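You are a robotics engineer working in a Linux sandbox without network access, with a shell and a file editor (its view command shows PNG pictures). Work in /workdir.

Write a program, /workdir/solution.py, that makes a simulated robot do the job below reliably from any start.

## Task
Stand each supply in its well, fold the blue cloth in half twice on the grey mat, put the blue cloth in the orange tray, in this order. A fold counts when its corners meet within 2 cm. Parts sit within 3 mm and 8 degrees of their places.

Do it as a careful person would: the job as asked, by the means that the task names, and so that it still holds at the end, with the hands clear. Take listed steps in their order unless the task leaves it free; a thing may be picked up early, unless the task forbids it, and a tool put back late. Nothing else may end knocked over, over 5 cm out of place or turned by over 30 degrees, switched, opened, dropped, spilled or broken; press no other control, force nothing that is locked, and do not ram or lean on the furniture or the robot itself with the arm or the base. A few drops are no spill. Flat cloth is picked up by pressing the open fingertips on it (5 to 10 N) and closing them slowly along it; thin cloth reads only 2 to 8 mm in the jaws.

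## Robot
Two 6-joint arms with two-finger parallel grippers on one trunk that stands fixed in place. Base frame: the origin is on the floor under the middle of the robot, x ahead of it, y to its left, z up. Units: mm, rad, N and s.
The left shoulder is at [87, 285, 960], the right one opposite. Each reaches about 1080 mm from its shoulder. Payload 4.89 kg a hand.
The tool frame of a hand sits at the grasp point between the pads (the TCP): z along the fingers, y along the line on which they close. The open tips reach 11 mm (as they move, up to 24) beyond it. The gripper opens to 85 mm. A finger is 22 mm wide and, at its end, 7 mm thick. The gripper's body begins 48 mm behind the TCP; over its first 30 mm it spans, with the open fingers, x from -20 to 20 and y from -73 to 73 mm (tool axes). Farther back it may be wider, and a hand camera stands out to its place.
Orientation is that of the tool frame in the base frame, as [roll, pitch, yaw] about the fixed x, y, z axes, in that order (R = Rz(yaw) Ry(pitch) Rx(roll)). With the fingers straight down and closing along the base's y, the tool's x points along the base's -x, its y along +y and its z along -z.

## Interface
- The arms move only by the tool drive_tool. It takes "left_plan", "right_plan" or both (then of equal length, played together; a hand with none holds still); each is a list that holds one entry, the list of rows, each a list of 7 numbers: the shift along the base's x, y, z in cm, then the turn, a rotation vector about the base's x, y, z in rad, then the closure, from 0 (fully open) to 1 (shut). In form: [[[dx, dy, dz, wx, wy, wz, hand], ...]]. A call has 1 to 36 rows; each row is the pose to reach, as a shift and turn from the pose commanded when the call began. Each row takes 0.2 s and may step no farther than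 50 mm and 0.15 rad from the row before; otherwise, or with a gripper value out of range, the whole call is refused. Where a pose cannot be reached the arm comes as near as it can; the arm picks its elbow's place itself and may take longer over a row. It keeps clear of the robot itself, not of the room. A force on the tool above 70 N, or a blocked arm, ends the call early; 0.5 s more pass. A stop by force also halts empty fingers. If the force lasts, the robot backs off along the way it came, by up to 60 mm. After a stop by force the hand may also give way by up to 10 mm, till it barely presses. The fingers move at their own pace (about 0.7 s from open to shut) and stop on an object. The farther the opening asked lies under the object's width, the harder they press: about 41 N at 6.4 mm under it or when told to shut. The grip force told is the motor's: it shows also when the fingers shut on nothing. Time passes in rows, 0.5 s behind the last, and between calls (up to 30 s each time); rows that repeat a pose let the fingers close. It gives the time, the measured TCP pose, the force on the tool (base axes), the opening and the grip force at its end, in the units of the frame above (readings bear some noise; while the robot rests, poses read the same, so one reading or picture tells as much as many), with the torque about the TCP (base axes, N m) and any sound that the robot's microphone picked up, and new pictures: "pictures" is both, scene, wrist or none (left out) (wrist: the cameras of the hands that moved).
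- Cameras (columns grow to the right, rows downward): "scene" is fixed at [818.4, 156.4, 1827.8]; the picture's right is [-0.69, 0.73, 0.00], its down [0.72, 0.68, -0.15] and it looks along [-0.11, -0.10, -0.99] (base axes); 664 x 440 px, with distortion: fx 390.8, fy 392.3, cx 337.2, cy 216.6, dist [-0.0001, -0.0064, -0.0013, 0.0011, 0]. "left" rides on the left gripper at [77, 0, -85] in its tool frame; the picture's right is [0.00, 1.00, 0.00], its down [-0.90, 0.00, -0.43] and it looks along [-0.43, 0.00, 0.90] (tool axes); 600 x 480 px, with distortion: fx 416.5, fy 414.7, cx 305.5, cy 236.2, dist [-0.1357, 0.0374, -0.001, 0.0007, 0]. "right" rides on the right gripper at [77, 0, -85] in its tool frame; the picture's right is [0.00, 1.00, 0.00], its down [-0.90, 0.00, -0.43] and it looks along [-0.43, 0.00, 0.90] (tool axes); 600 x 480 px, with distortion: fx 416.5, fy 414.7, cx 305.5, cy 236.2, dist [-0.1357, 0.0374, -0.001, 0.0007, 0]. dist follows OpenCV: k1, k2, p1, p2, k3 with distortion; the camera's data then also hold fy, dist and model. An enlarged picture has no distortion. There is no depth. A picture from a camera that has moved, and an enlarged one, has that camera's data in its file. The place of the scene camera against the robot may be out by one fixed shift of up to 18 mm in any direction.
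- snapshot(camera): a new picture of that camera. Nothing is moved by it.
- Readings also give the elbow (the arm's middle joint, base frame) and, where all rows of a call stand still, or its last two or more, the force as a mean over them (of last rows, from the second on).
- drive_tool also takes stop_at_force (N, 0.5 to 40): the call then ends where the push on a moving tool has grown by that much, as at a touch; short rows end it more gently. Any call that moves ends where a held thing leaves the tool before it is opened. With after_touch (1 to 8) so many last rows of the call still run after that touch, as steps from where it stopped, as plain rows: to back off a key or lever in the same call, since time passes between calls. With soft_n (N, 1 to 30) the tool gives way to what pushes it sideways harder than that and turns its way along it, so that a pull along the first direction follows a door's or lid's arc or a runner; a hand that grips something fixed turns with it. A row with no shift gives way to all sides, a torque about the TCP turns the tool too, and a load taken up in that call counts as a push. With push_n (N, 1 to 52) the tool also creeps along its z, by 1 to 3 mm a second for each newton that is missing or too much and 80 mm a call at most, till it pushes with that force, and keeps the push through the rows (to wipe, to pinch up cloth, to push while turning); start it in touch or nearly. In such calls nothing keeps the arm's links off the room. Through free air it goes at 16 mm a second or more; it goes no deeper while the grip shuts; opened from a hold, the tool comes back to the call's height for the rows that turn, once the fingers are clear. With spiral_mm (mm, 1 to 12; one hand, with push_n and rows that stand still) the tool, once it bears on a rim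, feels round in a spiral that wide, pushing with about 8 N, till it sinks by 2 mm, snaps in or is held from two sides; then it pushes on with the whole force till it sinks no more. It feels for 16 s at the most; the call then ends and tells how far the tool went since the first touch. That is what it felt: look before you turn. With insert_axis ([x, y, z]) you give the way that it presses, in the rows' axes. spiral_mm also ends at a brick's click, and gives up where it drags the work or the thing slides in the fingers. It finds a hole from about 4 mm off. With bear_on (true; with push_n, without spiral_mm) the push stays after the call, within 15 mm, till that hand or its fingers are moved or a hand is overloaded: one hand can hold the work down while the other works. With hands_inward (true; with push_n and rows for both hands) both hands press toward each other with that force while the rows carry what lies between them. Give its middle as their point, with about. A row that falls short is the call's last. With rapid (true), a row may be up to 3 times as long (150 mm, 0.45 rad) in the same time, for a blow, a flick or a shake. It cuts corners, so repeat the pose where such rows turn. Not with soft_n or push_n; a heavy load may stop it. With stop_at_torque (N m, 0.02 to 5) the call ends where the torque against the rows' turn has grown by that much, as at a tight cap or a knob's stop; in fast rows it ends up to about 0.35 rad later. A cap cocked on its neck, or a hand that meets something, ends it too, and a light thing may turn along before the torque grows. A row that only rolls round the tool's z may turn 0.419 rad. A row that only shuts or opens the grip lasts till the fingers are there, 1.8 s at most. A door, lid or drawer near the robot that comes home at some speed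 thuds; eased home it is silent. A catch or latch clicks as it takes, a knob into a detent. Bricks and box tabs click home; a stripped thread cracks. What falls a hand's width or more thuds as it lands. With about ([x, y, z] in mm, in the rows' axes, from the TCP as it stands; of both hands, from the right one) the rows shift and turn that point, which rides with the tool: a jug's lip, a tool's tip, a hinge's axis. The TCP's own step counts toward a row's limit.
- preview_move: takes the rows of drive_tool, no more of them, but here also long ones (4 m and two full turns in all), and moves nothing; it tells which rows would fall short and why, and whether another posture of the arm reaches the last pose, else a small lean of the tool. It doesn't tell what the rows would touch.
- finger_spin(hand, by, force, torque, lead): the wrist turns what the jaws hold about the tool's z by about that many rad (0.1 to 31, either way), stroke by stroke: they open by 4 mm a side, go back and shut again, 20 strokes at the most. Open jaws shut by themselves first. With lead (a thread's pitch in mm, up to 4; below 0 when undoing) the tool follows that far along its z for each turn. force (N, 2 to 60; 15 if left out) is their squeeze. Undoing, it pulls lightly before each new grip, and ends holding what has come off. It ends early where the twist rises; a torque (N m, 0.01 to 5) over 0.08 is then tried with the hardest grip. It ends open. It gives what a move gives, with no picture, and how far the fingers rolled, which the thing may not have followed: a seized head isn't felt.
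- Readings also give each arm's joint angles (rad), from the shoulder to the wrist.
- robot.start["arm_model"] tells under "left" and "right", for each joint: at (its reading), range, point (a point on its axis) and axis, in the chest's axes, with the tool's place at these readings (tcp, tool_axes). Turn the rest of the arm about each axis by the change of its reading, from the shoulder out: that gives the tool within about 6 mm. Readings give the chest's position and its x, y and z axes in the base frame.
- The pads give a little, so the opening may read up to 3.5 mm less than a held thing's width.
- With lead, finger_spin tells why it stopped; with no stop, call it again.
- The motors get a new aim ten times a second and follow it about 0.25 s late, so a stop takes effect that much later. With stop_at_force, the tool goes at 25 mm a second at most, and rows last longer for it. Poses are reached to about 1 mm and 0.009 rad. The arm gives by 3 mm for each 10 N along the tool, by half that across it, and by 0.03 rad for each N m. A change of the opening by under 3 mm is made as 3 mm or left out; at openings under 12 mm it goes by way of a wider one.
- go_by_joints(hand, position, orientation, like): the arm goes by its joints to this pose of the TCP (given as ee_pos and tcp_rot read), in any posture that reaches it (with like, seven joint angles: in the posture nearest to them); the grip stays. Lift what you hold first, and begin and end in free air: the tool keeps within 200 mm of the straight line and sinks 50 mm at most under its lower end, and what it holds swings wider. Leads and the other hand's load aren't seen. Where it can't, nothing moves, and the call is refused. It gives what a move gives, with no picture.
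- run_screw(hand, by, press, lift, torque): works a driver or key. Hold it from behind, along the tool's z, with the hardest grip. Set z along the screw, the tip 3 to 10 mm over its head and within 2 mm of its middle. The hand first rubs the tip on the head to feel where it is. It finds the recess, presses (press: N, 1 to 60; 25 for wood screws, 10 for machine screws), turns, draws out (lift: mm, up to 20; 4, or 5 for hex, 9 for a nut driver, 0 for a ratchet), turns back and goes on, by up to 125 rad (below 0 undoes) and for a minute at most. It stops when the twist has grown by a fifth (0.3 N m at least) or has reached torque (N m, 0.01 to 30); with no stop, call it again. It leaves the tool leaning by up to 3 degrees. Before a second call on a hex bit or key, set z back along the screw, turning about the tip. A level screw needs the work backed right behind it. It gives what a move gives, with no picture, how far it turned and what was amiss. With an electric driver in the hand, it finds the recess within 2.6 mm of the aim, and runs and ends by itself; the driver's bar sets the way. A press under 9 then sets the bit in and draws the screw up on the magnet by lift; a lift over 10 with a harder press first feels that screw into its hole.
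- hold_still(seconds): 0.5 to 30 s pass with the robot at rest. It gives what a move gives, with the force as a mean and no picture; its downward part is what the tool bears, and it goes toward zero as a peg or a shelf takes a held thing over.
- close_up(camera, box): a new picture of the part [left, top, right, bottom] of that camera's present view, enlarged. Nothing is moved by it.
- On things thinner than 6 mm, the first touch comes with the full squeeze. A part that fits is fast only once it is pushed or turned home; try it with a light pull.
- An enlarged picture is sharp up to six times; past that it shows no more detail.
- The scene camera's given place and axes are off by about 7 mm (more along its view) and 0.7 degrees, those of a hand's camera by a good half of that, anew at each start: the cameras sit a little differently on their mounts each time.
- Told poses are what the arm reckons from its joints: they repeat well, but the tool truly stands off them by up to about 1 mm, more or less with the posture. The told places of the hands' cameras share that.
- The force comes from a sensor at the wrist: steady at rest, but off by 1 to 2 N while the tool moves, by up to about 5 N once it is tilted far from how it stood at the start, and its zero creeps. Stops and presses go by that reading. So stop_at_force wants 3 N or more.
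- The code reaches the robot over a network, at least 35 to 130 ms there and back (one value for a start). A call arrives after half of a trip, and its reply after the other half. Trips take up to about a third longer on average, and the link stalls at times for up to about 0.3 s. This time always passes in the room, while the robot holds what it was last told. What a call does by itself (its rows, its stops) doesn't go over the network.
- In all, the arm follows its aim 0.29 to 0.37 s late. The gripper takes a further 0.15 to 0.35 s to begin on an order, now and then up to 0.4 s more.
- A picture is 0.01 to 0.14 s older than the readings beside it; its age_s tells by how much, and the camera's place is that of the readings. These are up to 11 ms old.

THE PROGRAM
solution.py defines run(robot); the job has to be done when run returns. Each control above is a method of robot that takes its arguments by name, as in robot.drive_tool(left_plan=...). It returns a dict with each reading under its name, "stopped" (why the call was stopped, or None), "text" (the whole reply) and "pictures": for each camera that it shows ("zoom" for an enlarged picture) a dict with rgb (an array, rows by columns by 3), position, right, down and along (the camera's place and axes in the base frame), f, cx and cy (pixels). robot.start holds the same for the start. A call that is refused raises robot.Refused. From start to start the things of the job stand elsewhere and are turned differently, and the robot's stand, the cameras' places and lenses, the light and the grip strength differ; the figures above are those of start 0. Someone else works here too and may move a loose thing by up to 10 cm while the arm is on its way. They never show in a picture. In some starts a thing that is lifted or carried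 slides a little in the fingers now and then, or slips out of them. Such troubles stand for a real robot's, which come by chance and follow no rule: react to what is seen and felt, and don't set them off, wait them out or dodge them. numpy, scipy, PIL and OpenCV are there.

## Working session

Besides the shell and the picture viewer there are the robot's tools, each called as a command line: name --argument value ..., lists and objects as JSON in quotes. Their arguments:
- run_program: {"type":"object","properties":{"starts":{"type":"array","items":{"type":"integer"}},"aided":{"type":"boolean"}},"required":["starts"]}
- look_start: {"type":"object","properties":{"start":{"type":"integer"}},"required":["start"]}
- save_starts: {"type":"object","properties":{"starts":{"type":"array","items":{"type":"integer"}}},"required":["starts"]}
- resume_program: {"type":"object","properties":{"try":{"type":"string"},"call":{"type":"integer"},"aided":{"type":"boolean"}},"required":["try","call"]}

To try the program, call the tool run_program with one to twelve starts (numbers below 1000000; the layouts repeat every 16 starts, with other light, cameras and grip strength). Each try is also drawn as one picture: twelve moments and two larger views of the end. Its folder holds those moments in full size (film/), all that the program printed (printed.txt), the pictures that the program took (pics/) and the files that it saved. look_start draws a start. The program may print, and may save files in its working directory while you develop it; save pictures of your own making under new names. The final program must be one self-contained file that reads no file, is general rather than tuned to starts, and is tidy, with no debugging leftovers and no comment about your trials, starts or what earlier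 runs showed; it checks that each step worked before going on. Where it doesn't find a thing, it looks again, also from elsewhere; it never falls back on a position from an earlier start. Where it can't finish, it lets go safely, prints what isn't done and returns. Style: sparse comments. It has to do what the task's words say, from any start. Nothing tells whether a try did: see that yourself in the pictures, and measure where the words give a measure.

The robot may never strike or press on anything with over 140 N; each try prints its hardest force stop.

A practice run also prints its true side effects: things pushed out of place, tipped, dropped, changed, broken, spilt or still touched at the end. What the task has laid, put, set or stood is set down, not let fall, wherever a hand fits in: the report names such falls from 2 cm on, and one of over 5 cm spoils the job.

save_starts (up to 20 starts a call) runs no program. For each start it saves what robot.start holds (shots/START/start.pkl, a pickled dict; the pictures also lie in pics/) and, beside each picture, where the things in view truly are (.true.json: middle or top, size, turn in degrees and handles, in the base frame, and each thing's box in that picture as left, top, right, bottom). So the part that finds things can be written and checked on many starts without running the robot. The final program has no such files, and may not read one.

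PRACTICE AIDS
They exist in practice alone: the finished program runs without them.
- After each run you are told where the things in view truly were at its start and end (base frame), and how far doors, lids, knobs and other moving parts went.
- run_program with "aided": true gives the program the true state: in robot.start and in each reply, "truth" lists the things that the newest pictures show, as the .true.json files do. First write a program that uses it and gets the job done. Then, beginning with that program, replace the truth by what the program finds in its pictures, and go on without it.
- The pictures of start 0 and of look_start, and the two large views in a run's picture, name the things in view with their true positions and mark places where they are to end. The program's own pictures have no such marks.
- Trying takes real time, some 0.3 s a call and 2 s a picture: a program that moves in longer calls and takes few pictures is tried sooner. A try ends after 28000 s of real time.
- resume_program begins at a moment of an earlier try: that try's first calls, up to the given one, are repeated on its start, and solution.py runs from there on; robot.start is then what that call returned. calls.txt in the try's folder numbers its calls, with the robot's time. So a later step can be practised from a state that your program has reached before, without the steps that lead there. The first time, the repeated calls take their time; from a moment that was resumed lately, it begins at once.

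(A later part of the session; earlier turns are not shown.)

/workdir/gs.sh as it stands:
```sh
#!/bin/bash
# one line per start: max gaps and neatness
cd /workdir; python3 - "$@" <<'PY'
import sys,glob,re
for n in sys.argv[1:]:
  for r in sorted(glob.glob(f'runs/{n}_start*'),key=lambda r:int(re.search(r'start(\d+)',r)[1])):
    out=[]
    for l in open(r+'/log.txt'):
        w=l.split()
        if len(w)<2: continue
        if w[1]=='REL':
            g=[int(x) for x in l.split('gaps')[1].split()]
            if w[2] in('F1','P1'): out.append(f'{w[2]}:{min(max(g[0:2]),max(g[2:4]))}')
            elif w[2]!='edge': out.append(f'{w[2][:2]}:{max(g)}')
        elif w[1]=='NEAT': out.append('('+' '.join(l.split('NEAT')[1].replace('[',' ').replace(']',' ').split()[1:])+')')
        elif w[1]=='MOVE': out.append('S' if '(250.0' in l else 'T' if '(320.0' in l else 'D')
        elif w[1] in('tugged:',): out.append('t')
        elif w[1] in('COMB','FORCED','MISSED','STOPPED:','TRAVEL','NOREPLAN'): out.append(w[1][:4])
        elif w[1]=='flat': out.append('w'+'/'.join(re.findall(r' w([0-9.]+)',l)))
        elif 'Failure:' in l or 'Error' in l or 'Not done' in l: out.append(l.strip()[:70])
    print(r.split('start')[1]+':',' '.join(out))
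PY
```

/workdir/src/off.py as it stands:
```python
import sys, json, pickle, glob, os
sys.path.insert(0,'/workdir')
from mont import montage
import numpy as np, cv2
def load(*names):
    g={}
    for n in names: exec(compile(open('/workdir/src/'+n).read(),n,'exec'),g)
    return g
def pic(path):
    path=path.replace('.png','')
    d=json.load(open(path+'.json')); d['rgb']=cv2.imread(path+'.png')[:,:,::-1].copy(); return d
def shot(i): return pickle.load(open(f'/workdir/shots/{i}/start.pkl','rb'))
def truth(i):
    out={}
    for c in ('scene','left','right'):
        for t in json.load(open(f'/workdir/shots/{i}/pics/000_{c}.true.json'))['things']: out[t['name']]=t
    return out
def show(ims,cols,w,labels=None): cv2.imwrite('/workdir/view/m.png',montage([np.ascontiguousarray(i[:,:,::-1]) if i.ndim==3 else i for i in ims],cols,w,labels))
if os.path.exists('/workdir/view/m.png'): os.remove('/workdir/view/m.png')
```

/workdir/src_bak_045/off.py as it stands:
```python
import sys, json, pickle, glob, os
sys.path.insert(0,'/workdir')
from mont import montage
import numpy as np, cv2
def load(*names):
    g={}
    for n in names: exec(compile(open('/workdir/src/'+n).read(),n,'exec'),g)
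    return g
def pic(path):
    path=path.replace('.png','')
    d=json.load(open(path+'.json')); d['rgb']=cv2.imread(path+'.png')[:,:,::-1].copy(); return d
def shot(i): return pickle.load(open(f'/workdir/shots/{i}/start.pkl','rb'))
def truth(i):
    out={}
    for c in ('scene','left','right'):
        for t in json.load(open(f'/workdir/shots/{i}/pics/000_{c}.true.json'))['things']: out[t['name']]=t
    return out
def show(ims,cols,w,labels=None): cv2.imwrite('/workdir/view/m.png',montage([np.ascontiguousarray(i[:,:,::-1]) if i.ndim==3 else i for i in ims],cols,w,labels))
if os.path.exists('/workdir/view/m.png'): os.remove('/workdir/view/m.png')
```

run_program --starts '[57,58,59,60,61,62,63,64,65,66,67,69]' --aided true

```text
start 57: the program ran to its end; ended at 676 s after 314 calls; force stops 0; side effects: none; picture: runs/045_start57/film.png
truly, at the start (base frame, mm): glue stick middle [741.0, 253.0, 784.0], turned -86.0 degrees; small alcohol bottle middle [781.0, 408.0, 792.0], turned -90.0 degrees; grease pot middle [768.0, 178.0, 768.0], turned -150.0 degrees; dust brush middle [743.0, 302.0, 779.0], turned -102.0 degrees; scouring block middle [701.0, 208.0, 770.0], turned 96.0 degrees; blue cloth middle [823.0, -65.0, 762.0], its own corners [[818.0, 45.0, 744.0], [847.0, -39.0, 743.0], [904.0, -114.0, 743.0], [732.0, -85.0, 743.0]], 30% lying open; grey mat top [865.0, -50.0, 742.0], turned -90.0 degrees; care tray top [850.0, -370.0, 744.0], turned -90.0 degrees
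truly, at the end (base frame, mm): glue stick middle [910.0, 385.0, 792.0], turned -82.0 degrees; small alcohol bottle middle [909.0, 337.0, 800.0], turned -90.0 degrees; grease pot middle [909.0, 284.0, 776.0], turned 167.0 degrees; dust brush middle [910.0, 238.0, 787.0], turned -43.0 degrees; scouring block middle [908.0, 191.0, 778.0], turned 90.0 degrees; blue cloth middle [842.0, -365.0, 749.0], its own corners [[791.0, -429.0, 745.0], [783.0, -425.0, 751.0], [785.0, -431.0, 751.0], [791.0, -426.0, 747.0]], 27% lying open; grey mat top [865.0, -50.0, 742.0], turned -90.0 degrees; care tray top [850.0, -370.0, 744.0], turned -90.0 degrees

start 58: the program ran to its end; ended at 615 s after 305 calls; force stops 0; side effects: none; picture: runs/045_start58/film.png
truly, at the start (base frame, mm): glue stick middle [764.0, 356.0, 784.0], turned 42.0 degrees; small alcohol bottle middle [638.0, 215.0, 792.0], turned 168.0 degrees; grease pot middle [759.0, 126.0, 768.0], turned -16.0 degrees; dust brush middle [695.0, 297.0, 779.0], turned -116.0 degrees; scouring block middle [721.0, 222.0, 770.0], turned -77.0 degrees; blue cloth middle [815.0, -89.0, 758.0], its own corners [[831.0, 24.0, 743.0], [843.0, -72.0, 743.0], [884.0, -160.0, 743.0], [717.0, -87.0, 743.0]], 33% lying open; grey mat top [815.0, -100.0, 742.0], turned -90.0 degrees; care tray top [800.0, -420.0, 744.0], turned -90.0 degrees
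truly, at the end (base frame, mm): glue stick middle [860.0, 335.0, 792.0], turned 42.0 degrees; small alcohol bottle middle [860.0, 286.0, 800.0], turned 123.0 degrees; grease pot middle [860.0, 235.0, 776.0], turned -16.0 degrees; dust brush middle [859.0, 187.0, 787.0], turned 170.0 degrees; scouring block middle [860.0, 141.0, 778.0], turned -90.0 degrees; blue cloth middle [793.0, -416.0, 748.0], its own corners [[737.0, -354.0, 752.0], [738.0, -353.0, 745.0], [736.0, -350.0, 750.0], [736.0, -354.0, 750.0]], 27% lying open; grey mat top [815.0, -100.0, 742.0], turned -90.0 degrees; care tray top [800.0, -420.0, 744.0], turned -90.0 degrees; orange tray middle [800.0, -420.0, 751.0], turned -90.0 degrees

start 59: the program ran to its end; ended at 687 s after 338 calls; force stops 0; side effects: none; picture: runs/045_start59/film.png
truly, at the start (base frame, mm): glue stick middle [798.0, 350.0, 784.0], turned 110.0 degrees; small alcohol bottle middle [763.0, 197.0, 792.0], turned 157.0 degrees; grease pot middle [651.0, 201.0, 768.0], turned 49.0 degrees; dust brush middle [636.0, 254.0, 779.0], turned -105.0 degrees; scouring block middle [670.0, 357.0, 770.0], turned 136.0 degrees; blue cloth middle [866.0, -179.0, 760.0], its own corners [[856.0, -70.0, 752.0], [832.0, -152.0, 743.0], [940.0, -272.0, 753.0], [782.0, -162.0, 743.0]], 34% lying open; grey mat top [815.0, -150.0, 742.0], turned -90.0 degrees; care tray top [800.0, -470.0, 744.0], turned -90.0 degrees; orange tray middle [800.0, -470.0, 751.0], turned -90.0 degrees
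truly, at the end (base frame, mm): glue stick middle [859.0, 284.0, 792.0], turned 35.0 degrees; small alcohol bottle middle [860.0, 236.0, 800.0], turned 157.0 degrees; grease pot middle [859.0, 184.0, 776.0], turned -11.0 degrees; dust brush middle [859.0, 138.0, 787.0], turned -91.0 degrees; scouring block middle [858.0, 91.0, 778.0], turned 90.0 degrees; blue cloth middle [790.0, -474.0, 748.0], its own corners [[737.0, -537.0, 751.0], [733.0, -540.0, 745.0], [733.0, -531.0, 752.0], [736.0, -536.0, 753.0]], 27% lying open; grey mat top [815.0, -150.0, 742.0], turned -90.0 degrees; care tray top [800.0, -470.0, 744.0], turned -90.0 degrees; orange tray middle [800.0, -470.0, 751.0], turned -90.0 degrees

start 60: the program ran to its end; ended at 717 s after 323 calls; force stops 0; side effects: none; picture: runs/045_start60/film.png
truly, at the start (base frame, mm): glue stick middle [800.0, 135.0, 784.0], turned 30.0 degrees; small alcohol bottle middle [643.0, 396.0, 792.0], turned 21.0 degrees; grease pot middle [646.0, 139.0, 768.0], turned 72.0 degrees; dust brush middle [682.0, 239.0, 779.0], turned -82.0 degrees; scouring block middle [676.0, 301.0, 770.0], turned 171.0 degrees; blue cloth middle [771.0, -165.0, 759.0], its own corners [[789.0, -45.0, 744.0], [797.0, -149.0, 743.0], [852.0, -239.0, 743.0], [670.0, -167.0, 743.0]], 34% lying open; grey mat top [815.0, -150.0, 742.0], turned -90.0 degrees; care tray top [800.0, -470.0, 744.0], turned -90.0 degrees
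truly, at the end (base frame, mm): glue stick middle [860.0, 285.0, 792.0], turned 30.0 degrees; small alcohol bottle middle [859.0, 238.0, 800.0], turned 97.0 degrees; grease pot middle [860.0, 185.0, 776.0], turned 70.0 degrees; dust brush middle [860.0, 137.0, 787.0], turned -82.0 degrees; scouring block middle [860.0, 91.0, 778.0], turned 90.0 degrees; blue cloth middle [791.0, -461.0, 748.0], its own corners [[734.0, -399.0, 747.0], [737.0, -401.0, 749.0], [733.0, -404.0, 753.0], [731.0, -397.0, 745.0]], 27% lying open; grey mat top [815.0, -150.0, 742.0], turned -90.0 degrees; care tray top [800.0, -470.0, 744.0], turned -90.0 degrees; orange tray middle [800.0, -470.0, 751.0], turned -90.0 degrees

start 61: the program ran to its end; ended at 623 s after 294 calls; force stops 0; side effects: none; picture: runs/045_start61/film.png
truly, at the start (base frame, mm): glue stick middle [658.0, 247.0, 784.0], turned 48.0 degrees; small alcohol bottle middle [732.0, 240.0, 792.0], turned -35.0 degrees; grease pot middle [691.0, 316.0, 768.0], turned 31.0 degrees; dust brush middle [778.0, 444.0, 779.0], turned -91.0 degrees; scouring block middle [663.0, 375.0, 770.0], turned 71.0 degrees; blue cloth middle [823.0, -48.0, 759.0], its own corners [[791.0, 59.0, 744.0], [824.0, -27.0, 743.0], [923.0, -108.0, 743.0], [728.0, -76.0, 743.0]], 33% lying open; grey mat top [815.0, 0.0, 742.0], turned -90.0 degrees; care tray top [800.0, -320.0, 744.0], turned -90.0 degrees
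truly, at the end (base frame, mm): glue stick middle [859.0, 434.0, 792.0], turned -12.0 degrees; small alcohol bottle middle [859.0, 386.0, 800.0], turned -35.0 degrees; grease pot middle [859.0, 334.0, 776.0], turned 16.0 degrees; dust brush middle [860.0, 288.0, 787.0], turned -91.0 degrees; scouring block middle [859.0, 242.0, 778.0], turned 89.0 degrees; blue cloth middle [792.0, -318.0, 748.0], its own corners [[743.0, -253.0, 751.0], [736.0, -258.0, 745.0], [733.0, -258.0, 747.0], [739.0, -253.0, 749.0]], 27% lying open; grey mat top [815.0, 0.0, 742.0], turned -90.0 degrees; care tray top [800.0, -320.0, 744.0], turned -90.0 degrees

start 62: the program ran to its end; ended at 785 s after 368 calls; force stops 0; side effects: none; picture: runs/045_start62/film.png
truly, at the start (base frame, mm): glue stick middle [708.0, 268.0, 784.0], turned 149.0 degrees; small alcohol bottle middle [743.0, 350.0, 792.0], turned 128.0 degrees; grease pot middle [633.0, 201.0, 768.0], turned 135.0 degrees; dust brush middle [754.0, 402.0, 779.0], turned -92.0 degrees; scouring block middle [638.0, 325.0, 770.0], turned -11.0 degrees; blue cloth middle [827.0, 24.0, 760.0], its own corners [[838.0, 137.0, 744.0], [839.0, 51.0, 743.0], [913.0, -40.0, 743.0], [756.0, -18.0, 743.0]], 33% lying open; grey mat top [815.0, 0.0, 742.0], turned -90.0 degrees; care tray top [800.0, -320.0, 744.0], turned -90.0 degrees; orange tray middle [800.0, -320.0, 751.0], turned -90.0 degrees
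truly, at the end (base frame, mm): glue stick middle [860.0, 435.0, 792.0], turned 164.0 degrees; small alcohol bottle middle [858.0, 387.0, 800.0], turned 128.0 degrees; grease pot middle [859.0, 334.0, 776.0], turned 74.0 degrees; dust brush middle [859.0, 287.0, 787.0], turned -168.0 degrees; scouring block middle [858.0, 241.0, 778.0], turned -90.0 degrees; blue cloth middle [796.0, -312.0, 748.0], its own corners [[732.0, -255.0, 747.0], [735.0, -252.0, 745.0], [740.0, -254.0, 755.0], [738.0, -257.0, 754.0]], 27% lying open; grey mat top [815.0, 0.0, 742.0], turned -90.0 degrees; care tray top [800.0, -320.0, 744.0], turned -90.0 degrees

start 63: the program ran to its end; ended at 830 s after 382 calls; force stops 0; side effects: none; picture: runs/045_start63/film.png
truly, at the start (base frame, mm): glue stick middle [806.0, 561.0, 784.0], turned 32.0 degrees; small alcohol bottle middle [760.0, 321.0, 792.0], turned 116.0 degrees; grease pot middle [662.0, 326.0, 768.0], turned -140.0 degrees; dust brush middle [734.0, 387.0, 779.0], turned -81.0 degrees; scouring block middle [724.0, 594.0, 770.0], turned 3.0 degrees; blue cloth middle [800.0, 70.0, 760.0], its own corners [[870.0, 169.0, 743.0], [819.0, 89.0, 743.0], [870.0, -8.0, 743.0], [696.0, 70.0, 743.0]], 34% lying open; grey mat top [815.0, 50.0, 742.0], turned -90.0 degrees; care tray top [800.0, -270.0, 744.0], turned -90.0 degrees; orange tray middle [800.0, -270.0, 751.0], turned -90.0 degrees
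truly, at the end (base frame, mm): glue stick middle [859.0, 485.0, 792.0], turned 32.0 degrees; small alcohol bottle middle [859.0, 437.0, 800.0], turned 59.0 degrees; grease pot middle [859.0, 385.0, 776.0], turned 159.0 degrees; dust brush middle [860.0, 338.0, 787.0], turned -81.0 degrees; scouring block middle [860.0, 291.0, 778.0], turned -90.0 degrees; blue cloth middle [793.0, -271.0, 748.0], its own corners [[746.0, -333.0, 754.0], [738.0, -341.0, 745.0], [736.0, -338.0, 749.0], [749.0, -316.0, 748.0]], 27% lying open; grey mat top [815.0, 50.0, 742.0], turned -90.0 degrees; care tray top [800.0, -270.0, 744.0], turned -90.0 degrees

start 64: the program ran to its end; ended at 778 s after 359 calls; force stops 0; side effects: none; picture: runs/045_start64/film.png
truly, at the start (base frame, mm): glue stick middle [796.0, 233.0, 784.0], turned -140.0 degrees; small alcohol bottle middle [713.0, 355.0, 792.0], turned -173.0 degrees; grease pot middle [834.0, 333.0, 768.0], turned -11.0 degrees; dust brush middle [747.0, 413.0, 779.0], turned -75.0 degrees; scouring block middle [739.0, 298.0, 770.0], turned -80.0 degrees; blue cloth middle [824.0, -6.0, 763.0], its own corners [[841.0, 119.0, 757.0], [834.0, 20.0, 743.0], [895.0, -69.0, 765.0], [726.0, 4.0, 743.0]], 31% lying open; grey mat top [865.0, 0.0, 742.0], turned -90.0 degrees; care tray top [850.0, -320.0, 744.0], turned -90.0 degrees
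truly, at the end (base frame, mm): glue stick middle [910.0, 435.0, 792.0], turned -140.0 degrees; small alcohol bottle middle [909.0, 386.0, 800.0], turned 157.0 degrees; grease pot middle [910.0, 335.0, 776.0], turned -11.0 degrees; dust brush middle [909.0, 287.0, 787.0], turned -150.0 degrees; scouring block middle [909.0, 241.0, 778.0], turned -90.0 degrees; blue cloth middle [845.0, -314.0, 748.0], its own corners [[788.0, -253.0, 746.0], [789.0, -252.0, 748.0], [788.0, -252.0, 750.0], [786.0, -257.0, 753.0]], 27% lying open; grey mat top [865.0, 0.0, 742.0], turned -90.0 degrees; care tray top [850.0, -320.0, 744.0], turned -90.0 degrees

start 65: the program ran to its end; ended at 831 s after 386 calls; force stops 0; side effects: none; picture: runs/045_start65/film.png
truly, at the start (base frame, mm): glue stick middle [794.0, 115.0, 784.0], turned 122.0 degrees; small alcohol bottle middle [672.0, 215.0, 792.0], turned 138.0 degrees; grease pot middle [664.0, 287.0, 768.0], turned -35.0 degrees; dust brush middle [751.0, 188.0, 779.0], turned -66.0 degrees; scouring block middle [697.0, 140.0, 770.0], turned 72.0 degrees; blue cloth middle [818.0, -71.0, 761.0], its own corners [[837.0, 34.0, 743.0], [848.0, -62.0, 743.0], [885.0, -140.0, 743.0], [724.0, -72.0, 743.0]], 30% lying open; grey mat top [815.0, -100.0, 742.0], turned -90.0 degrees; care tray top [800.0, -420.0, 744.0], turned -90.0 degrees; orange tray middle [800.0, -420.0, 751.0], turned -90.0 degrees
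truly, at the end (base frame, mm): glue stick middle [860.0, 334.0, 792.0], turned 120.0 degrees; small alcohol bottle middle [859.0, 286.0, 800.0], turned 108.0 degrees; grease pot middle [860.0, 234.0, 776.0], turned -5.0 degrees; dust brush middle [860.0, 187.0, 787.0], turned -114.0 degrees; scouring block middle [858.0, 141.0, 778.0], turned 90.0 degrees; blue cloth middle [796.0, -423.0, 748.0], its own corners [[742.0, -487.0, 747.0], [752.0, -471.0, 750.0], [736.0, -486.0, 754.0], [750.0, -486.0, 754.0]], 27% lying open; grey mat top [815.0, -100.0, 742.0], turned -90.0 degrees; care tray top [800.0, -420.0, 744.0], turned -90.0 degrees; orange tray middle [800.0, -420.0, 751.0], turned -90.0 degrees

start 66: the program ran to its end; ended at 786 s after 353 calls; force stops 0; side effects: none; picture: runs/045_start66/film.png
truly, at the start (base frame, mm): glue stick middle [742.0, 267.0, 784.0], turned -133.0 degrees; small alcohol bottle middle [747.0, 171.0, 792.0], turned 13.0 degrees; grease pot middle [691.0, 213.0, 768.0], turned 10.0 degrees; dust brush middle [749.0, 341.0, 779.0], turned -82.0 degrees; scouring block middle [667.0, 461.0, 770.0], turned -125.0 degrees; blue cloth middle [765.0, -79.0, 760.0], its own corners [[751.0, 22.0, 743.0], [792.0, -55.0, 743.0], [854.0, -129.0, 743.0], [676.0, -105.0, 743.0]], 30% lying open; grey mat top [815.0, -50.0, 742.0], turned -90.0 degrees; care tray top [800.0, -370.0, 744.0], turned -90.0 degrees
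truly, at the end (base frame, mm): glue stick middle [860.0, 385.0, 792.0], turned 153.0 degrees; small alcohol bottle middle [859.0, 336.0, 800.0], turned 13.0 degrees; grease pot middle [860.0, 285.0, 776.0], turned -56.0 degrees; dust brush middle [860.0, 237.0, 787.0], turned -52.0 degrees; scouring block middle [860.0, 192.0, 778.0], turned -90.0 degrees; blue cloth middle [795.0, -370.0, 750.0], its own corners [[753.0, -441.0, 745.0], [739.0, -415.0, 756.0], [733.0, -437.0, 749.0], [736.0, -430.0, 747.0]], 28% lying open; grey mat top [815.0, -50.0, 742.0], turned -90.0 degrees; care tray top [800.0, -370.0, 744.0], turned -90.0 degrees; orange tray middle [800.0, -370.0, 751.0], turned -90.0 degrees

start 67: the program ran to its end; ended at 685 s after 346 calls; force stops 0; side effects: none; picture: runs/045_start67/film.png
truly, at the start (base frame, mm): glue stick middle [828.0, 563.0, 784.0], turned 91.0 degrees; small alcohol bottle middle [681.0, 275.0, 792.0], turned -94.0 degrees; grease pot middle [685.0, 467.0, 768.0], turned -75.0 degrees; dust brush middle [654.0, 393.0, 779.0], turned -100.0 degrees; scouring block middle [707.0, 333.0, 770.0], turned 101.0 degrees; blue cloth middle [755.0, 26.0, 760.0], its own corners [[741.0, 140.0, 744.0], [780.0, 48.0, 743.0], [845.0, -38.0, 743.0], [661.0, 13.0, 743.0]], 30% lying open; grey mat top [815.0, 50.0, 742.0], turned -90.0 degrees; care tray top [800.0, -270.0, 744.0], turned -90.0 degrees; orange tray middle [800.0, -270.0, 751.0], turned -90.0 degrees
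truly, at the end (base frame, mm): glue stick middle [860.0, 485.0, 792.0], turned 91.0 degrees; small alcohol bottle middle [860.0, 436.0, 800.0], turned -154.0 degrees; grease pot middle [859.0, 385.0, 776.0], turned -90.0 degrees; dust brush middle [859.0, 337.0, 787.0], turned -175.0 degrees; scouring block middle [859.0, 292.0, 778.0], turned 91.0 degrees; blue cloth middle [795.0, -264.0, 748.0], its own corners [[736.0, -203.0, 747.0], [742.0, -203.0, 748.0], [740.0, -207.0, 755.0], [735.0, -206.0, 745.0]], 27% lying open; grey mat top [815.0, 50.0, 742.0], turned -90.0 degrees; care tray top [800.0, -270.0, 744.0], turned -90.0 degrees

start 69: the program ran to its end; ended at 847 s after 381 calls; force stops 0; side effects: none; picture: runs/045_start69/film.png
truly, at the start (base frame, mm): glue stick middle [771.0, 306.0, 784.0], turned 52.0 degrees; small alcohol bottle middle [735.0, 197.0, 793.0], turned -2.0 degrees; grease pot middle [708.0, 483.0, 768.0], turned -30.0 degrees; dust brush middle [827.0, 461.0, 779.0], turned -52.0 degrees; scouring block middle [696.0, 377.0, 770.0], turned 158.0 degrees; blue cloth middle [908.0, -4.0, 760.0], its own corners [[872.0, 100.0, 743.0], [911.0, 12.0, 743.0], [1003.0, -34.0, 743.0], [819.0, -42.0, 743.0]], 31% lying open; grey mat top [865.0, 0.0, 742.0], turned -90.0 degrees; care tray top [850.0, -320.0, 744.0], turned -90.0 degrees
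truly, at the end (base frame, mm): glue stick middle [910.0, 434.0, 792.0], turned 52.0 degrees; small alcohol bottle middle [909.0, 387.0, 800.0], turned -114.0 degrees; grease pot middle [910.0, 334.0, 776.0], turned -28.0 degrees; dust brush middle [910.0, 288.0, 787.0], turned -142.0 degrees; scouring block middle [909.0, 241.0, 778.0], turned 89.0 degrees; blue cloth middle [850.0, -317.0, 749.0], its own corners [[788.0, -367.0, 745.0], [789.0, -369.0, 748.0], [782.0, -378.0, 750.0], [789.0, -371.0, 756.0]], 28% lying open; grey mat top [865.0, 0.0, 742.0], turned -90.0 degrees; care tray top [850.0, -320.0, 744.0], turned -90.0 degrees
```

```bash
cd /workdir && ./gs.sh 045; python3 fo.py 045; for d in runs/045_start*; do echo $d $(grep -c COURSE $d/log.txt) $(grep -c MISTAKE $d/log.txt) $(grep -c righting $d/log.txt) $(tail -1 $d/log.txt | cut -c1-60); done
```

```text
57: S S COMB t w1.6/1.6 F1:6 P1:6 (10.8 6.6 0.96) w2.4/2.4 F2:14 P2:14 (12.1 7.2 0.95) w4.9 F2:11 P2:11 (6.5 5.8 0.96)
58: S t t w1.5/1.9 F1:7 P1:8 (11.9 5.1 0.97) w2.2/2.2 F2:9 P2:9 (8. 4.1 0.96) w4.1 F2:7 P2:7 (5.5 3.6 0.96)
59: S S t t t t t w1.9/1.2 F1:19 P1:12 (12.6 4.8 0.96) w2.4/2.4 F2:11 P2:10 (6.3 6.1 0.97) w4.3 F2:13 P2:11 (5.1 2.1 0.97)
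60: S S t COMB COMB t w2.1/1.5 F1:15 P1:12 (10. 2.9 0.98) w2.4/2.4 F2:10 P2:9 (7.3 5.1 0.97) w4.5 F2:14 P2:11 (6.1 3.9 0.96)
61: S t w1.6/1.6 F1:10 P1:10 (11.1 6.4 0.96) w2.4/2.8 F2:15 P2:15 (9.1 5. 0.96) w4.0 F2:12 P2:12 (6.3 5.9 0.96)
62: S S S S t t t w1.5/1.5 F1:9 P1:10 (11.1 4.9 0.96) w2.5/2.5 F2:12 P2:11 (5. 5. 0.98) w4.4 F2:14 P2:11 (5. 2.6 0.98)
63: S COMB t COMB S t COMB COMB t w2.0/2.0 F1:20 P1:20 (9.6 2.9 0.98) w2.7/2.7 F2:20 P2:20 (7.1 6.1 0.95) w4.1 F2:25 P2:27 (7.7 3.9 0.95)
64: S S S S S t w1.6/1.6 F1:7 P1:6 (12.2 4.9 0.96) w2.3/2.3 F2:7 P2:7 (7.2 6.6 0.96) w4.4 F2:8 P2:8 (3.8 2.4 0.97)
65: S S S S S S t w2.0/2.0 F1:16 P1:14 (12.7 7.6 0.93) w2.9/2.3 F2:21 P2:24 (8. 5.6 0.96) w4.4 F2:21 P2:22 (5.5 3.5 0.95)
66: S S COMB t COMB t w2.0/2.0 F1:26 P1:26 (6.9 9.3 0.91) w2.8/2.4 F2:27 P2:25 (10. 8.3 0.93) w3.6 F2:31 P2:32 (11.5 5.3 0.95)
67: S t COMB t w0.0/2.1 MISS w1.5/1.5 F1:13 P1:10 (10. 5.7 0.96) w2.4/2.4 F2:13 P2:9 (6.9 6.1 0.96) w3.9 F2:16 P2:11 (5. 3.9 0.96)
69: S COMB COMB t t w1.9/1.5 F1:14 P1:13 (16.1 4. 0.95) w2.7/2.7 F2:16 P2:16 (14.1 9. 0.93) w4.2 F2:13 P2:13 (8.3 5.4 0.96)
F 1
045_57 hand0 bite [14 18] tip@laid -13 lean 0.27 far@laid [0 1] near@laid [-16 -24] z[30 32] far@end [0 1] over [5 2] side [-3 2]
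045_58 hand0 bite [18 14] tip@laid -18 lean -0.02 far@laid [0 0] near@laid [-18 -11] z[33 31] far@end [0 1] over [2 6] side [-5 -4]
045_59 hand0 bite [ 1 -8] tip@laid -12 lean -0.01 far@laid [22 -3] near@laid [-14 -1] z[21 10] far@end [22 -4] over [-12 -3] side [-3 2]
045_60 hand0 bite [ 0 10] tip@laid -16 lean -0.03 far@laid [2 1] near@laid [-15 -12] z[22 29] far@end [2 1] over [-7 -3] side [-5 1]
045_61 hand0 bite [16 15] tip@laid -16 lean -0.03 far@laid [-2 5] near@laid [-16 -8] z[33 28] far@end [-2 6] over [9 5] side [-3 -4]
045_62 hand0 bite [14 8] tip@laid -12 lean -0.02 far@laid [4 1] near@laid [-12 -14] z[32 25] far@end [6 0] over [-1 -1] side [3 6]
045_63 hand0 bite [-2 8] tip@laid -17 lean -0.32 far@laid [2 1] near@laid [-18 -6] z[17 24] far@end [2 2] over [-16 -2] side [-6 -4]
045_64 hand0 bite [ 8 12] tip@laid -14 lean 0.27 far@laid [1 1] near@laid [-16 -21] z[26 28] far@end [1 1] over [ 0 -1] side [-1 -2]
045_65 hand0 bite [ 8 -6] tip@laid -12 lean -0.04 far@laid [ 0 18] near@laid [-10 -13] z[28 13] far@end [ 2 17] over [ 2 -11] side [2 7]
045_66 hand0 bite [17 17] tip@laid -11 lean -0.02 far@laid [-1 1] near@laid [-11 -21] z[33 30] far@end [-1 1] over [14 13] side [-17 1]
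045_67 hand0 bite [ 2 13] tip@laid -8 lean -0.03 far@laid [6 1] near@laid [-8 -8] z[20 30] far@end [5 0] over [-3 4] side [-3 -6]
045_69 hand0 bite [19 13] tip@laid -14 lean -0.03 far@laid [4 0] near@laid [-14 -4] z[35 30] far@end [4 0] over [11 6] side [-1 2]
F 2
045_57 hand1 bite [11 9] tip@laid -10 lean -0.02 far@laid [0 2] near@laid [-12 -10] z[29 24] far@end [1 2] over [2 8] side [-11 -7]
045_58 hand0 bite [8 4] tip@laid -15 lean -0.03 far@laid [0 2] near@laid [-15 -14] z[30 23] far@end [0 2] over [ 4 -2] side [5 0]
045_59 hand1 bite [ 8 10] tip@laid -14 lean -0.32 far@laid [0 1] near@laid [-12 -10] z[28 27] far@end [0 1] over [-2 1] side [-1 -2]
045_60 hand0 bite [8 6] tip@laid -15 lean -0.03 far@laid [2 2] near@laid [-16 -14] z[32 27] far@end [2 2] over [-3 1] side [ 1 -2]
045_61 hand0 bite [10 7] tip@laid -13 lean -0.03 far@laid [-1 -1] near@laid [-12 -12] z[35 29] far@end [-1 -1] over [12 9] side [-5 -2]
045_62 hand1 bite [6 2] tip@laid -15 lean -0.03 far@laid [1 2] near@laid [-15 -14] z[26 21] far@end [1 2] over [-2 -5] side [-2 0]
045_63 hand0 bite [1 8] tip@laid -14 lean -0.04 far@laid [ 8 10] near@laid [-14 -14] z[18 26] far@end [8 9] over [-6 -8] side [-16 3]
045_64 hand0 bite [9 9] tip@laid -16 lean -0.05 far@laid [0 1] near@laid [-16 -14] z[31 30] far@end [0 1] over [1 3] side [3 3]
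045_65 hand0 bite [ 8 14] tip@laid -7 lean 0.00 far@laid [8 9] near@laid [-8 -8] z[30 34] far@end [ 8 10] over [-4 15] side [ 1 13]
045_66 hand1 bite [7 6] tip@laid -10 lean -0.29 far@laid [1 5] near@laid [-9 -5] z[28 27] far@end [1 5] over [-15 10] side [-16 -2]
045_67 hand0 bite [4 6] tip@laid -11 lean -0.31 far@laid [3 3] near@laid [-10 -10] z[26 25] far@end [3 3] over [4 2] side [-2 -5]
045_69 hand0 bite [4 4] tip@laid -10 lean -0.04 far@laid [1 1] near@laid [-10 -10] z[27 24] far@end [1 1] over [6 9] side [3 9]
runs/045_start57 5 0 0 Done: the supplies stand in their wells and the cloth lies f
runs/045_start58 5 0 0 Done: the supplies stand in their wells and the cloth lies f
runs/045_start59 5 0 0 Done: the supplies stand in their wells and the cloth lies f
runs/045_start60 5 0 0 Done: the supplies stand in their wells and the cloth lies f
runs/045_start61 5 0 0 Done: the supplies stand in their wells and the cloth lies f
runs/045_start62 6 0 0 Done: the supplies stand in their wells and the cloth lies f
runs/045_start63 5 0 0 Done: the supplies stand in their wells and the cloth lies f
runs/045_start64 6 0 0 Done: the supplies stand in their wells and the cloth lies f
runs/045_start65 6 0 0 Done: the supplies stand in their wells and the cloth lies f
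runs/045_start66 6 0 0 Done: the supplies stand in their wells and the cloth lies f
runs/045_start67 5 0 0 Done: the supplies stand in their wells and the cloth lies f
runs/045_start69 7 0 1 Done: the supplies stand in their wells and the cloth lies f
```

```bash
cd /workdir && cat cz.py kv.py off.py; for s in 63 65 66 59; do echo == $s; grep -n "SEEN\|blunt\|QUAD\|COMB\|MOVE\|flat pinch" runs/045_start$s/log.txt | cut -c1-190; done
```

```text
# corner zooms with true corners: cz.py COLS W pattern...
import sys; sys.path.insert(0,'/workdir/src')
from off import *
globals().update(load('a_base.py'))
ims=[];lab=[]
for pat in sys.argv[4:]:
  for f in sorted(glob.glob('/workdir/runs/'+pat)):
    vs,white,near,z,t,op=pickle.load(open(f,'rb')); v=View(*vs[-1]); c=np.array(t['own_corners'])
    groups=[list(range(4))] if '_f1' not in f else min(([[0,1],[2,3]],[[0,3],[1,2]]),key=lambda g:norm(c[g[0][0]]-c[g[0][1]]))
    for g in groups:
        G=cdist(c[g],c[g]).max()
        if G<float(sys.argv[3]): continue
        gr=Grid(c[g].mean(0),32,0.2,heading(op)); im=np.uint8(np.clip(v.sample(at(gr.points,c[g,2].mean()))*1.5,0,255))
        for p in c[g]:
            q=gr.cell(v.on_level(v.project(p),c[g,2].mean())).astype(int); cv2.circle(im,tuple(map(int,q)),3,(255,0,0),-1); cv2.putText(im,f'{p[2]-743:.0f}',(int(q[0])+4,int(q[1])),0,0.5,(255,255,255))
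        ims.append(im); lab.append(f.split('start')[1][:-4]+f' G{G:.0f}')
show(ims,int(sys.argv[1]),int(sys.argv[2]),lab)
# show views saved in keep() pickles: kv.py COLS W glob...
import sys; sys.path.insert(0,'/workdir/src')
from off import *
ims=[];lab=[]
for pat in sys.argv[3:]:
    pat,*sel=pat.split('@')
    for f in sorted(glob.glob('/workdir/runs/'+pat))[:int(sel[1]) if len(sel)>1 else None]:
        d=pickle.load(open(f,'rb')); vs=d[0] if isinstance(d,tuple) else d
        for i,v in enumerate(vs):
            if sel and sel[0] and str(i) not in sel[0]: continue
            ims.append(v[0]['rgb'][::-1,::-1] if v[0]['down'][2]>.3 else v[0]['rgb']); lab.append(f.split('start')[1][:-4])
show(ims,int(sys.argv[1]),int(sys.argv[2]),lab)
== 63
86:[647] SEEN k17 [819.  51.] [200. 165.] 0.31 870 169 743|819 89 743|870 -8 743|696 70 743 open 0.34 gaps 95 191 200 110 177 124
89:[656] MOVE 3.6 (250.0, 250.0) [array([720.,  65.]), array([846.,  -8.])]
96:[794] SEEN k18 [734.  63.] [241. 240.] 0.81 779 119 743|849 -49 743|607 -52 760|617 188 744 open 0.79 gaps 182 241 176 243 243 332
97:[794] blunt [  6.  -7. -11. -10. -inf -inf -inf -inf] 0.81
98:[794] COMB
102:[872] SEEN k19 [772.  51.] [241. 240.] 0.84 732 137 743|928 84 743|799 -120 757|604 20 741 open 0.82 gaps 203 241 173 242 266 330
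103:[872] blunt [-11.  -9. -11. -13. -inf -inf -inf -inf] 0.84
104:[872] QUAD [239. 238. 179. 234.] [328. 299.]
106:[910] SEEN k20 [775.  59.] [250. 236.] 0.83 728 172 743|922 88 743|802 -112 753|608 36 741 open 0.82 gaps 211 244 181 233 294 318
107:[910] blunt [-12.  -8. -11.  -3. -23.  -7.   9.  23.] 0.83
108:[910] COMB
112:[974] SEEN k21 [770.  46.] [242. 241.] 0.75 800 -66 743|617 32 741|769 217 751|906 9 743 open 0.74 gaps 208 249 130 240 285 290
115:[981] MOVE 3.65 (250.0, 250.0) [array([773., 190.]), array([643.,  33.])]
123:[1090] SEEN k22 [728.  52.] [252. 241.] 0.89 594 -56 741|619 179 745|855 173 766|833 -47 743 open 0.87 gaps 236 222 239 237 348 311
124:[1090] blunt [ -6.  -0. -11. -12. -inf -inf -inf -inf] 0.89
125:[1090] QUAD [250. 225. 216. 239.] [335. 322.]
127:[1115] SEEN k23 [731.  59.] [257. 250.] 0.96 599 -59 741|610 184 742|859 184 751|834 -49 743 open 0.95 gaps 243 234 235 249 356 323
128:[1115] blunt [ -7.   0. -12. -10.  -9.  -9. -19. -22.] 0.96
129:[1115] COMB
133:[1167] SEEN k24 [761.  47.] [246. 245.] 0.86 725 206 743|931 71 745|782 -129 750|604 48 741 open 0.84 gaps 246 251 199 249 340 328
134:[1167] blunt [-11. -13. -12.  -2. -15. -15. -23.  24.] 0.86
135:[1167] COMB
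139:[1202] SEEN k25 [780.  44.] [256. 231.] 0.8 799 213 743|930 30 745|750 -131 753|625 81 741 open 0.79 gaps 225 246 218 242 348 309
140:[1202] blunt [-11. -12. -13.  -5. -17. -22.   5.  19.] 0.8
141:[1202] QUAD [238. 232. 222. 229.] [306. 344.]
144:[1234] SEEN k26 [781.  50.] [256. 256.] 1.01 814 226 743|954 22 743|748 -127 746|602 83 741 open 0.98 gaps 247 256 256 254 359 357
145:[1234] blunt [-13. -14. -12. -13. -22. -24. -23. -21.] 1.01
146:[1234] QUAD [254. 251. 247. 248.] [353. 354.]
152:[1264] SEEN k27 [711.  50.] [257. 251.] 0.99 835 177 743|837 -73 744|584 -80 744|591 172 725 open 0.94 gaps 250 253 245 253 359 348
156:[1279|600.3] flat pinch: L(596.4 152.8 744.8;-1.69 1.10 -0.26) F(-0.7 -0.3 -2.2) w2.0 R(596.3 -53.6 743.4;-1.57 1.42 0.00) F(-2.7 -0.4 0.7) w2.0 ('835 177 743|837 -73 744|588 -80 753|598
158:[1305] SEEN k28 [774.  52.] [258. 128.] 0.51 837 177 743|839 -73 744|837 -77 750|821 171 754 open 0.53 gaps 250 249 20 7 254 245
171:[1380] SEEN k30 [713.  -7.] [258. 128.] 0.51 590 63 739|843 51 743|844 49 745|596 46 750 open 0.5 gaps 253 248 21 3 254 247
178:[1411] SEEN k31 [711.  -6.] [258. 129.] 0.51 588 61 735|840 55 743|842 53 745|593 45 751 open 0.52 gaps 252 249 23 3 254 247
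182:[1439|698.3] flat pinch: L(595.8 41.1 743.6;-1.78 1.38 -0.34) F(-0.4 -0.3 -1.8) w2.7 R(592.5 -40.6 744.6;1.86 1.19 0.53) F(-2.1 1.3 0.6) w2.7 ('588 61 745|840 55 743|841 53 745|595 44 74
184:[1478] SEEN k32 [782.  -7.] [130. 129.] 0.26 842 53 757|848 52 743|850 50 744|842 36 746 open 0.26 gaps 15 16 20 3 16 17
195:[1569] SEEN k34 [663.   4.] [130. 130.] 0.26 576 -3 749|575 1 730|572 5 739|591 9 743 open 0.28 gaps 19 20 20 10 13 22
198:[1582|774.4] flat pinch: R(597.4 5.9 743.7;-1.57 1.42 -0.01) F(-3.2 -0.5 3.1) w4.1 ('576 -4 749|573 1 746|573 5 747|592 8 745', 0.27, 761.0)
== 65
98:[608] SEEN k20 [835. -79.] [186. 160.] 0.25 837 34 743|848 -62 743|885 -140 743|724 -72 743 open 0.3 gaps 97 175 155 86 180 124
101:[609] MOVE 3.48 (250.0, 250.0) [array([746., -78.]), array([ 862., -142.])]
105:[672] SEEN k21 [819. -69.] [218. 122.] 0.22 835 36 743|850 -62 743|887 -148 760|757 -34 743 open 0.26 gaps 99 174 105 95 192 97
108:[674] MOVE 0.41 (250.0, 250.0) [array([848.,  10.]), array([779., -45.])]
116:[857] SEEN k22 [ 719. -108.] [242. 180.] 0.55 610 -8 741|849 -62 743|834 -172 760|610 -168 745 open 0.56 gaps 245 225 160 112 278 261
119:[859] MOVE 3.54 (250.0, 250.0) [array([829., -75.]), array([628., -25.])]
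122:[904] SEEN k23 [ 725. -114.] [233. 169.] 0.52 610 -6 766|847 -45 743|837 -171 759|609 -168 744 open 0.53 gaps 241 229 163 127 281 268
125:[909] MOVE 0.37 (250.0, 250.0) [array([ 633., -151.]), array([ 818., -160.])]
132:[1030] SEEN k24 [ 774. -128.] [245. 223.] 0.7 726 -63 743|834 10 743|909 -230 749|681 -239 743 open 0.7 gaps 130 228 182 252 248 292
135:[1036] MOVE 1.31 (250.0, 250.0) [array([829., -12.]), array([689., -65.])]
143:[1130] SEEN k25 [ 734. -112.] [247. 231.] 0.76 638 -147 741|602 -8 741|849 10 748|808 -226 743 open 0.76 gaps 144 240 187 248 263 300
146:[1132] MOVE 2.64 (250.0, 250.0) [array([ 641., -177.]), array([ 803., -202.])]
154:[1239] SEEN k26 [ 837. -135.] [251. 250.] 0.92 984 -202 749|775 -285 741|675 -64 747|907 20 754 open 0.9 gaps 225 247 235 243 338 333
155:[1239] blunt [-11.  -4.  -8. -11. -inf -inf -inf -inf] 0.92
156:[1239] QUAD [248. 222. 228. 252.] [328. 343.]
159:[1259] SEEN k27 [ 830. -137.] [261. 252.] 0.98 992 -212 747|761 -287 741|665 -58 748|903 19 749 open 0.95 gaps 243 250 248 248 361 337
160:[1259] blunt [-13. -10.  -6.  -5. -24. -20. -15. -17.] 0.98
161:[1259] QUAD [252. 251. 250. 248.] [339. 368.]
167:[1290] SEEN k28 [ 712. -152.] [258. 250.] 0.97 834 -281 747|591 -266 728|585 -20 740|836 -35 750 open 0.95 gaps 244 252 246 246 361 337
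171:[1304|604.4] flat pinch: L(594.8 -41.6 744.7;-1.82 1.36 -0.41) F(-0.2 -2.4 4.4) w2.0 R(598.1 -251.8 743.9;-1.62 1.12 -0.06) F(2.7 -0.1 0.3) w2.0 ('834 -281 747|601 -263 741|587 -19 747|8
173:[1343] SEEN k29 [ 782. -162.] [255. 129.] 0.5 851 -280 747|840 -273 756|840 -34 755|838 -36 747 open 0.5 gaps 16 8 244 239 246 237
186:[1417] SEEN k31 [ 711. -160.] [256. 129.] 0.51 835 -97 748|826 -107 755|584 -93 746|588 -95 740 open 0.5 gaps 15 7 247 243 251 239
193:[1442] SEEN k32 [ 709. -158.] [255. 131.] 0.5 828 -88 748|819 -99 755|577 -99 743|584 -100 732 open 0.51 gaps 16 13 245 242 251 236
197:[1473|704.8] flat pinch: L(593.5 -120.1 744.9;-1.89 1.33 -0.54) F(-0.6 -1.6 4.1) w2.9 R(595.8 -203.8 745.1;1.76 1.08 0.34) F(3.9 -0.5 0.0) w2.3 ('828 -88 748|819 -99 755|579 -98 748|585 
199:[1520] SEEN k33 [ 786. -152.] [128. 128.] 0.25 836 -88 744|829 -100 752|844 -87 760|832 -87 760 open 0.26 gaps 16 12 17 21 18 16
210:[1635] SEEN k35 [ 660. -101.] [129. 128.] 0.26 578 -105 742|593 -102 746|569 -101 750|576 -110 750 open 0.27 gaps 16 11 10 24 13 19
213:[1651|775.6] flat pinch: R(597.0 -100.1 744.7;-1.56 1.42 0.01) F(4.7 -0.7 1.3) w4.4 ('578 -105 746|594 -102 745|569 -101 748|576 -111 749', 0.27, 761.0)
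== 66
94:[666] SEEN k20 [786. -84.] [182. 166.] 0.26 751 22 743|792 -55 743|854 -129 743|676 -105 743 open 0.3 gaps 87 180 147 97 183 126
97:[669] MOVE 4.08 (250.0, 250.0) [array([ 700., -104.]), array([ 832., -137.])]
104:[826] SEEN k21 [749. -44.] [242. 206.] 0.68 839 15 743|872 -132 744|628 -152 753|678 23 746 open 0.69 gaps 151 182 161 245 269 248
107:[828] MOVE 2.93 (250.0, 250.0) [array([ 653., -129.]), array([ 854., -117.])]
114:[950] SEEN k22 [809. -40.] [252. 247.] 0.92 680 79 743|928 81 744|940 -160 745|716 -145 743 open 0.9 gaps 248 225 227 241 353 310
115:[950] blunt [-12. -12.   2. -14. -inf -inf -inf -inf] 0.92
116:[950] COMB
120:[999] SEEN k23 [769. -58.] [252. 251.] 0.86 773 119 743|908 -82 744|766 -236 747|596 -52 740 open 0.85 gaps 242 251 246 209 355 313
121:[999] blunt [ -0. -11.  -3. -10. -inf -inf -inf -inf] 0.86
122:[999] QUAD [256. 262. 209. 242.] [368. 313.]
125:[1033] SEEN k24 [754. -62.] [257. 256.] 1.01 771 116 743|932 -83 743|743 -239 747|588 -47 722 open 0.99 gaps 256 248 246 245 356 347
126:[1033] blunt [-12.   6. -13. -10. -23.  -7. -21. -21.] 1.01
127:[1033] COMB
131:[1080] SEEN k25 [776. -49.] [252. 252.] 0.86 777 129 743|918 -62 744|773 -228 747|602 -45 741 open 0.84 gaps 237 251 247 220 357 316
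132:[1080] blunt [  2.  -9.  -5.  -9. -21. -18. -23.  15.] 0.86
133:[1080] QUAD [261. 260. 221. 237.] [371. 318.]
136:[1109] SEEN k26 [763. -48.] [258. 256.] 1.0 768 130 743|938 -62 743|760 -227 747|587 -44 731 open 0.98 gaps 256 252 251 243 357 352
137:[1109] blunt [ -9.  -5. -13. -10. -20. -19. -17. -22.] 1.0
138:[1109] QUAD [258. 254. 241. 253.] [354. 357.]
144:[1144] SEEN k27 [709. -47.] [255. 254.] 0.98 835 77 743|825 -179 743|581 -173 738|589 78 728 open 0.96 gaps 256 251 246 244 356 349
148:[1167|546.2] flat pinch: L(598.3 63.7 743.5;-1.61 1.42 -0.04) F(-0.4 -0.9 -2.5) w2.0 R(593.8 -148.5 744.3;-1.48 1.11 0.22) F(-2.3 1.4 -1.6) w2.0 ('835 77 743|825 -179 743|581 -168 750|58
150:[1207] SEEN k28 [782. -48.] [255. 131.] 0.48 834 77 743|826 -179 743|839 -178 743|848 60 757 open 0.49 gaps 256 239 26 13 255 240
161:[1269] SEEN k30 [ 710. -100.] [256. 129.] 0.48 841 -140 743|585 -161 738|587 -173 739|826 -158 754 open 0.48 gaps 257 240 26 12 256 242
168:[1288] SEEN k31 [ 708. -101.] [255. 130.] 0.48 838 -145 743|582 -158 737|583 -170 739|822 -163 754 open 0.49 gaps 256 240 26 12 256 241
172:[1323|646.6] flat pinch: L(590.5 -76.1 745.1;-2.08 1.19 -0.83) F(-0.4 0.1 -1.1) w2.8 R(592.3 -132.3 745.4;1.80 1.06 0.49) F(-2.4 1.6 -0.7) w2.4 ('838 -145 743|585 -157 748|586 -171 751|8
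174:[1365] SEEN k32 [ 773. -103.] [129. 128.] 0.24 839 -144 743|824 -160 759|837 -167 756|827 -165 747 open 0.26 gaps 27 14 25 15 26 13
185:[1458] SEEN k34 [660. -93.] [133. 129.] 0.25 583 -114 740|583 -87 751|567 -95 745|577 -90 742 open 0.27 gaps 29 12 25 19 25 11
188:[1471|728.9] flat pinch: R(596.7 -93.3 744.5;-1.58 1.42 -0.01) F(-3.0 1.3 -0.9) w3.6 ('584 -114 745|583 -86 748|568 -95 750|578 -90 747', 0.27, 769.0)
== 59
79:[588] SEEN k17 [ 854. -193.] [207. 143.] 0.31 856 -70 752|832 -152 743|940 -272 753|782 -162 743 open 0.34 gaps 86 193 118 162 219 51
82:[591] MOVE 1.86 (250.0, 250.0) [array([ 800., -178.]), array([ 917., -269.])]
85:[648] SEEN k18 [ 849. -196.] [204. 150.] 0.3 854 -71 751|823 -156 743|943 -274 750|767 -168 743 open 0.33 gaps 91 206 131 168 222 57
88:[649] MOVE 0.52 (250.0, 250.0) [array([ 788., -178.]), array([ 923., -283.])]
96:[781] SEEN k19 [ 713. -162.] [254. 251.] 0.91 576 -50 726|827 -32 743|841 -282 748|626 -289 757 open 0.89 gaps 252 215 246 250 353 327
97:[782] blunt [ -9.  -2.  -8. -11. -inf -inf -inf -inf] 0.91
98:[782] QUAD [236. 230. 239. 249.] [345. 329.]
101:[824] SEEN k20 [ 716. -159.] [255. 254.] 0.96 580 -51 733|833 -24 743|844 -279 747|609 -300 741 open 0.94 gaps 255 236 251 255 349 355
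102:[824] blunt [-12.  -6. -12.  -8. -21. -12. -20. -20.] 0.96
103:[824] QUAD [239. 247. 255. 254.] [345. 358.]
107:[849] SEEN k21 [ 716. -161.] [256. 255.] 0.97 580 -50 733|833 -25 743|843 -279 747|609 -303 741 open 0.95 gaps 254 235 255 254 349 357
108:[849] blunt [ -9. -11.  -9. -13. -20. -20. -14. -21.] 0.97
109:[849] QUAD [251. 243. 246. 254.] [359. 344.]
112:[876] SEEN k22 [ 714. -161.] [256. 254.] 0.99 577 -47 730|831 -26 743|847 -281 748|609 -300 741 open 0.97 gaps 255 239 255 256 358 353
113:[877] blunt [-10. -12. -12. -10. -23. -23. -17. -18.] 0.99
114:[877] QUAD [231. 251. 254. 252.] [353. 345.]
117:[903] SEEN k23 [ 712. -159.] [257. 252.] 0.98 578 -53 721|824 -21 743|846 -276 748|610 -304 741 open 0.97 gaps 249 238 254 256 350 355
118:[904] blunt [ -7. -12. -13.  -9. -11. -15. -23. -21.] 0.98
119:[904] QUAD [227. 248. 254. 244.] [344. 344.]
122:[927] SEEN k24 [ 712. -160.] [257. 254.] 0.99 578 -55 719|823 -21 743|846 -275 748|610 -306 741 open 0.97 gaps 249 238 254 255 348 356
123:[927] blunt [ -6. -11. -14. -10. -11. -15. -23. -20.] 0.99
129:[954] SEEN k25 [ 708. -156.] [259. 249.] 0.98 579 -43 718|824 -22 743|834 -278 748|593 -296 739 open 0.97 gaps 247 242 254 256 348 358
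133:[981|465.1] flat pinch: L(595.4 -59.6 743.9;-1.67 1.41 -0.19) F(3.8 -4.3 -4.5) w1.9 R(597.4 -260.5 744.3;-1.54 0.97 0.03) F(-1.3 -2.7 2.1) w1.2 ('594 -44 744|822 -21 743|834 -277 747|603
135:[1023] SEEN k26 [ 773. -146.] [258. 129.] 0.51 832 -26 758|844 -23 743|830 -277 747|827 -275 755 open 0.51 gaps 19 9 249 254 251 253
148:[1103] SEEN k28 [ 711. -147.] [260. 129.] 0.52 837 -209 754|838 -214 743|584 -209 741|584 -206 745 open 0.51 gaps 12 5 253 254 253 254
152:[1128|549.5] flat pinch: L(593.6 -104.1 744.7;-1.96 1.30 -0.63) F(4.4 -3.8 -4.5) w2.4 R(595.3 -188.2 744.2;1.68 1.10 0.24) F(-1.1 -3.2 1.0) w2.4 ('837 -209 754|838 -214 743|587 -210 748|
154:[1170] SEEN k29 [ 779. -148.] [129. 129.] 0.26 838 -210 751|838 -214 743|836 -215 754|839 -212 754 open 0.27 gaps 9 4 4 11 6 11
165:[1238] SEEN k31 [ 661. -104.] [130. 129.] 0.26 573 -108 746|574 -105 732|571 -103 748|571 -108 748 open 0.28 gaps 14 5 3 16 6 17
168:[1251|626.6] flat pinch: R(597.9 -104.9 744.3;-1.58 1.42 -0.01) F(-1.2 -3.9 2.8) w4.3 ('574 -107 748|572 -105 747|572 -102 750|571 -107 749', 0.28, 760.0)cat: off.py: No such file or directory
```

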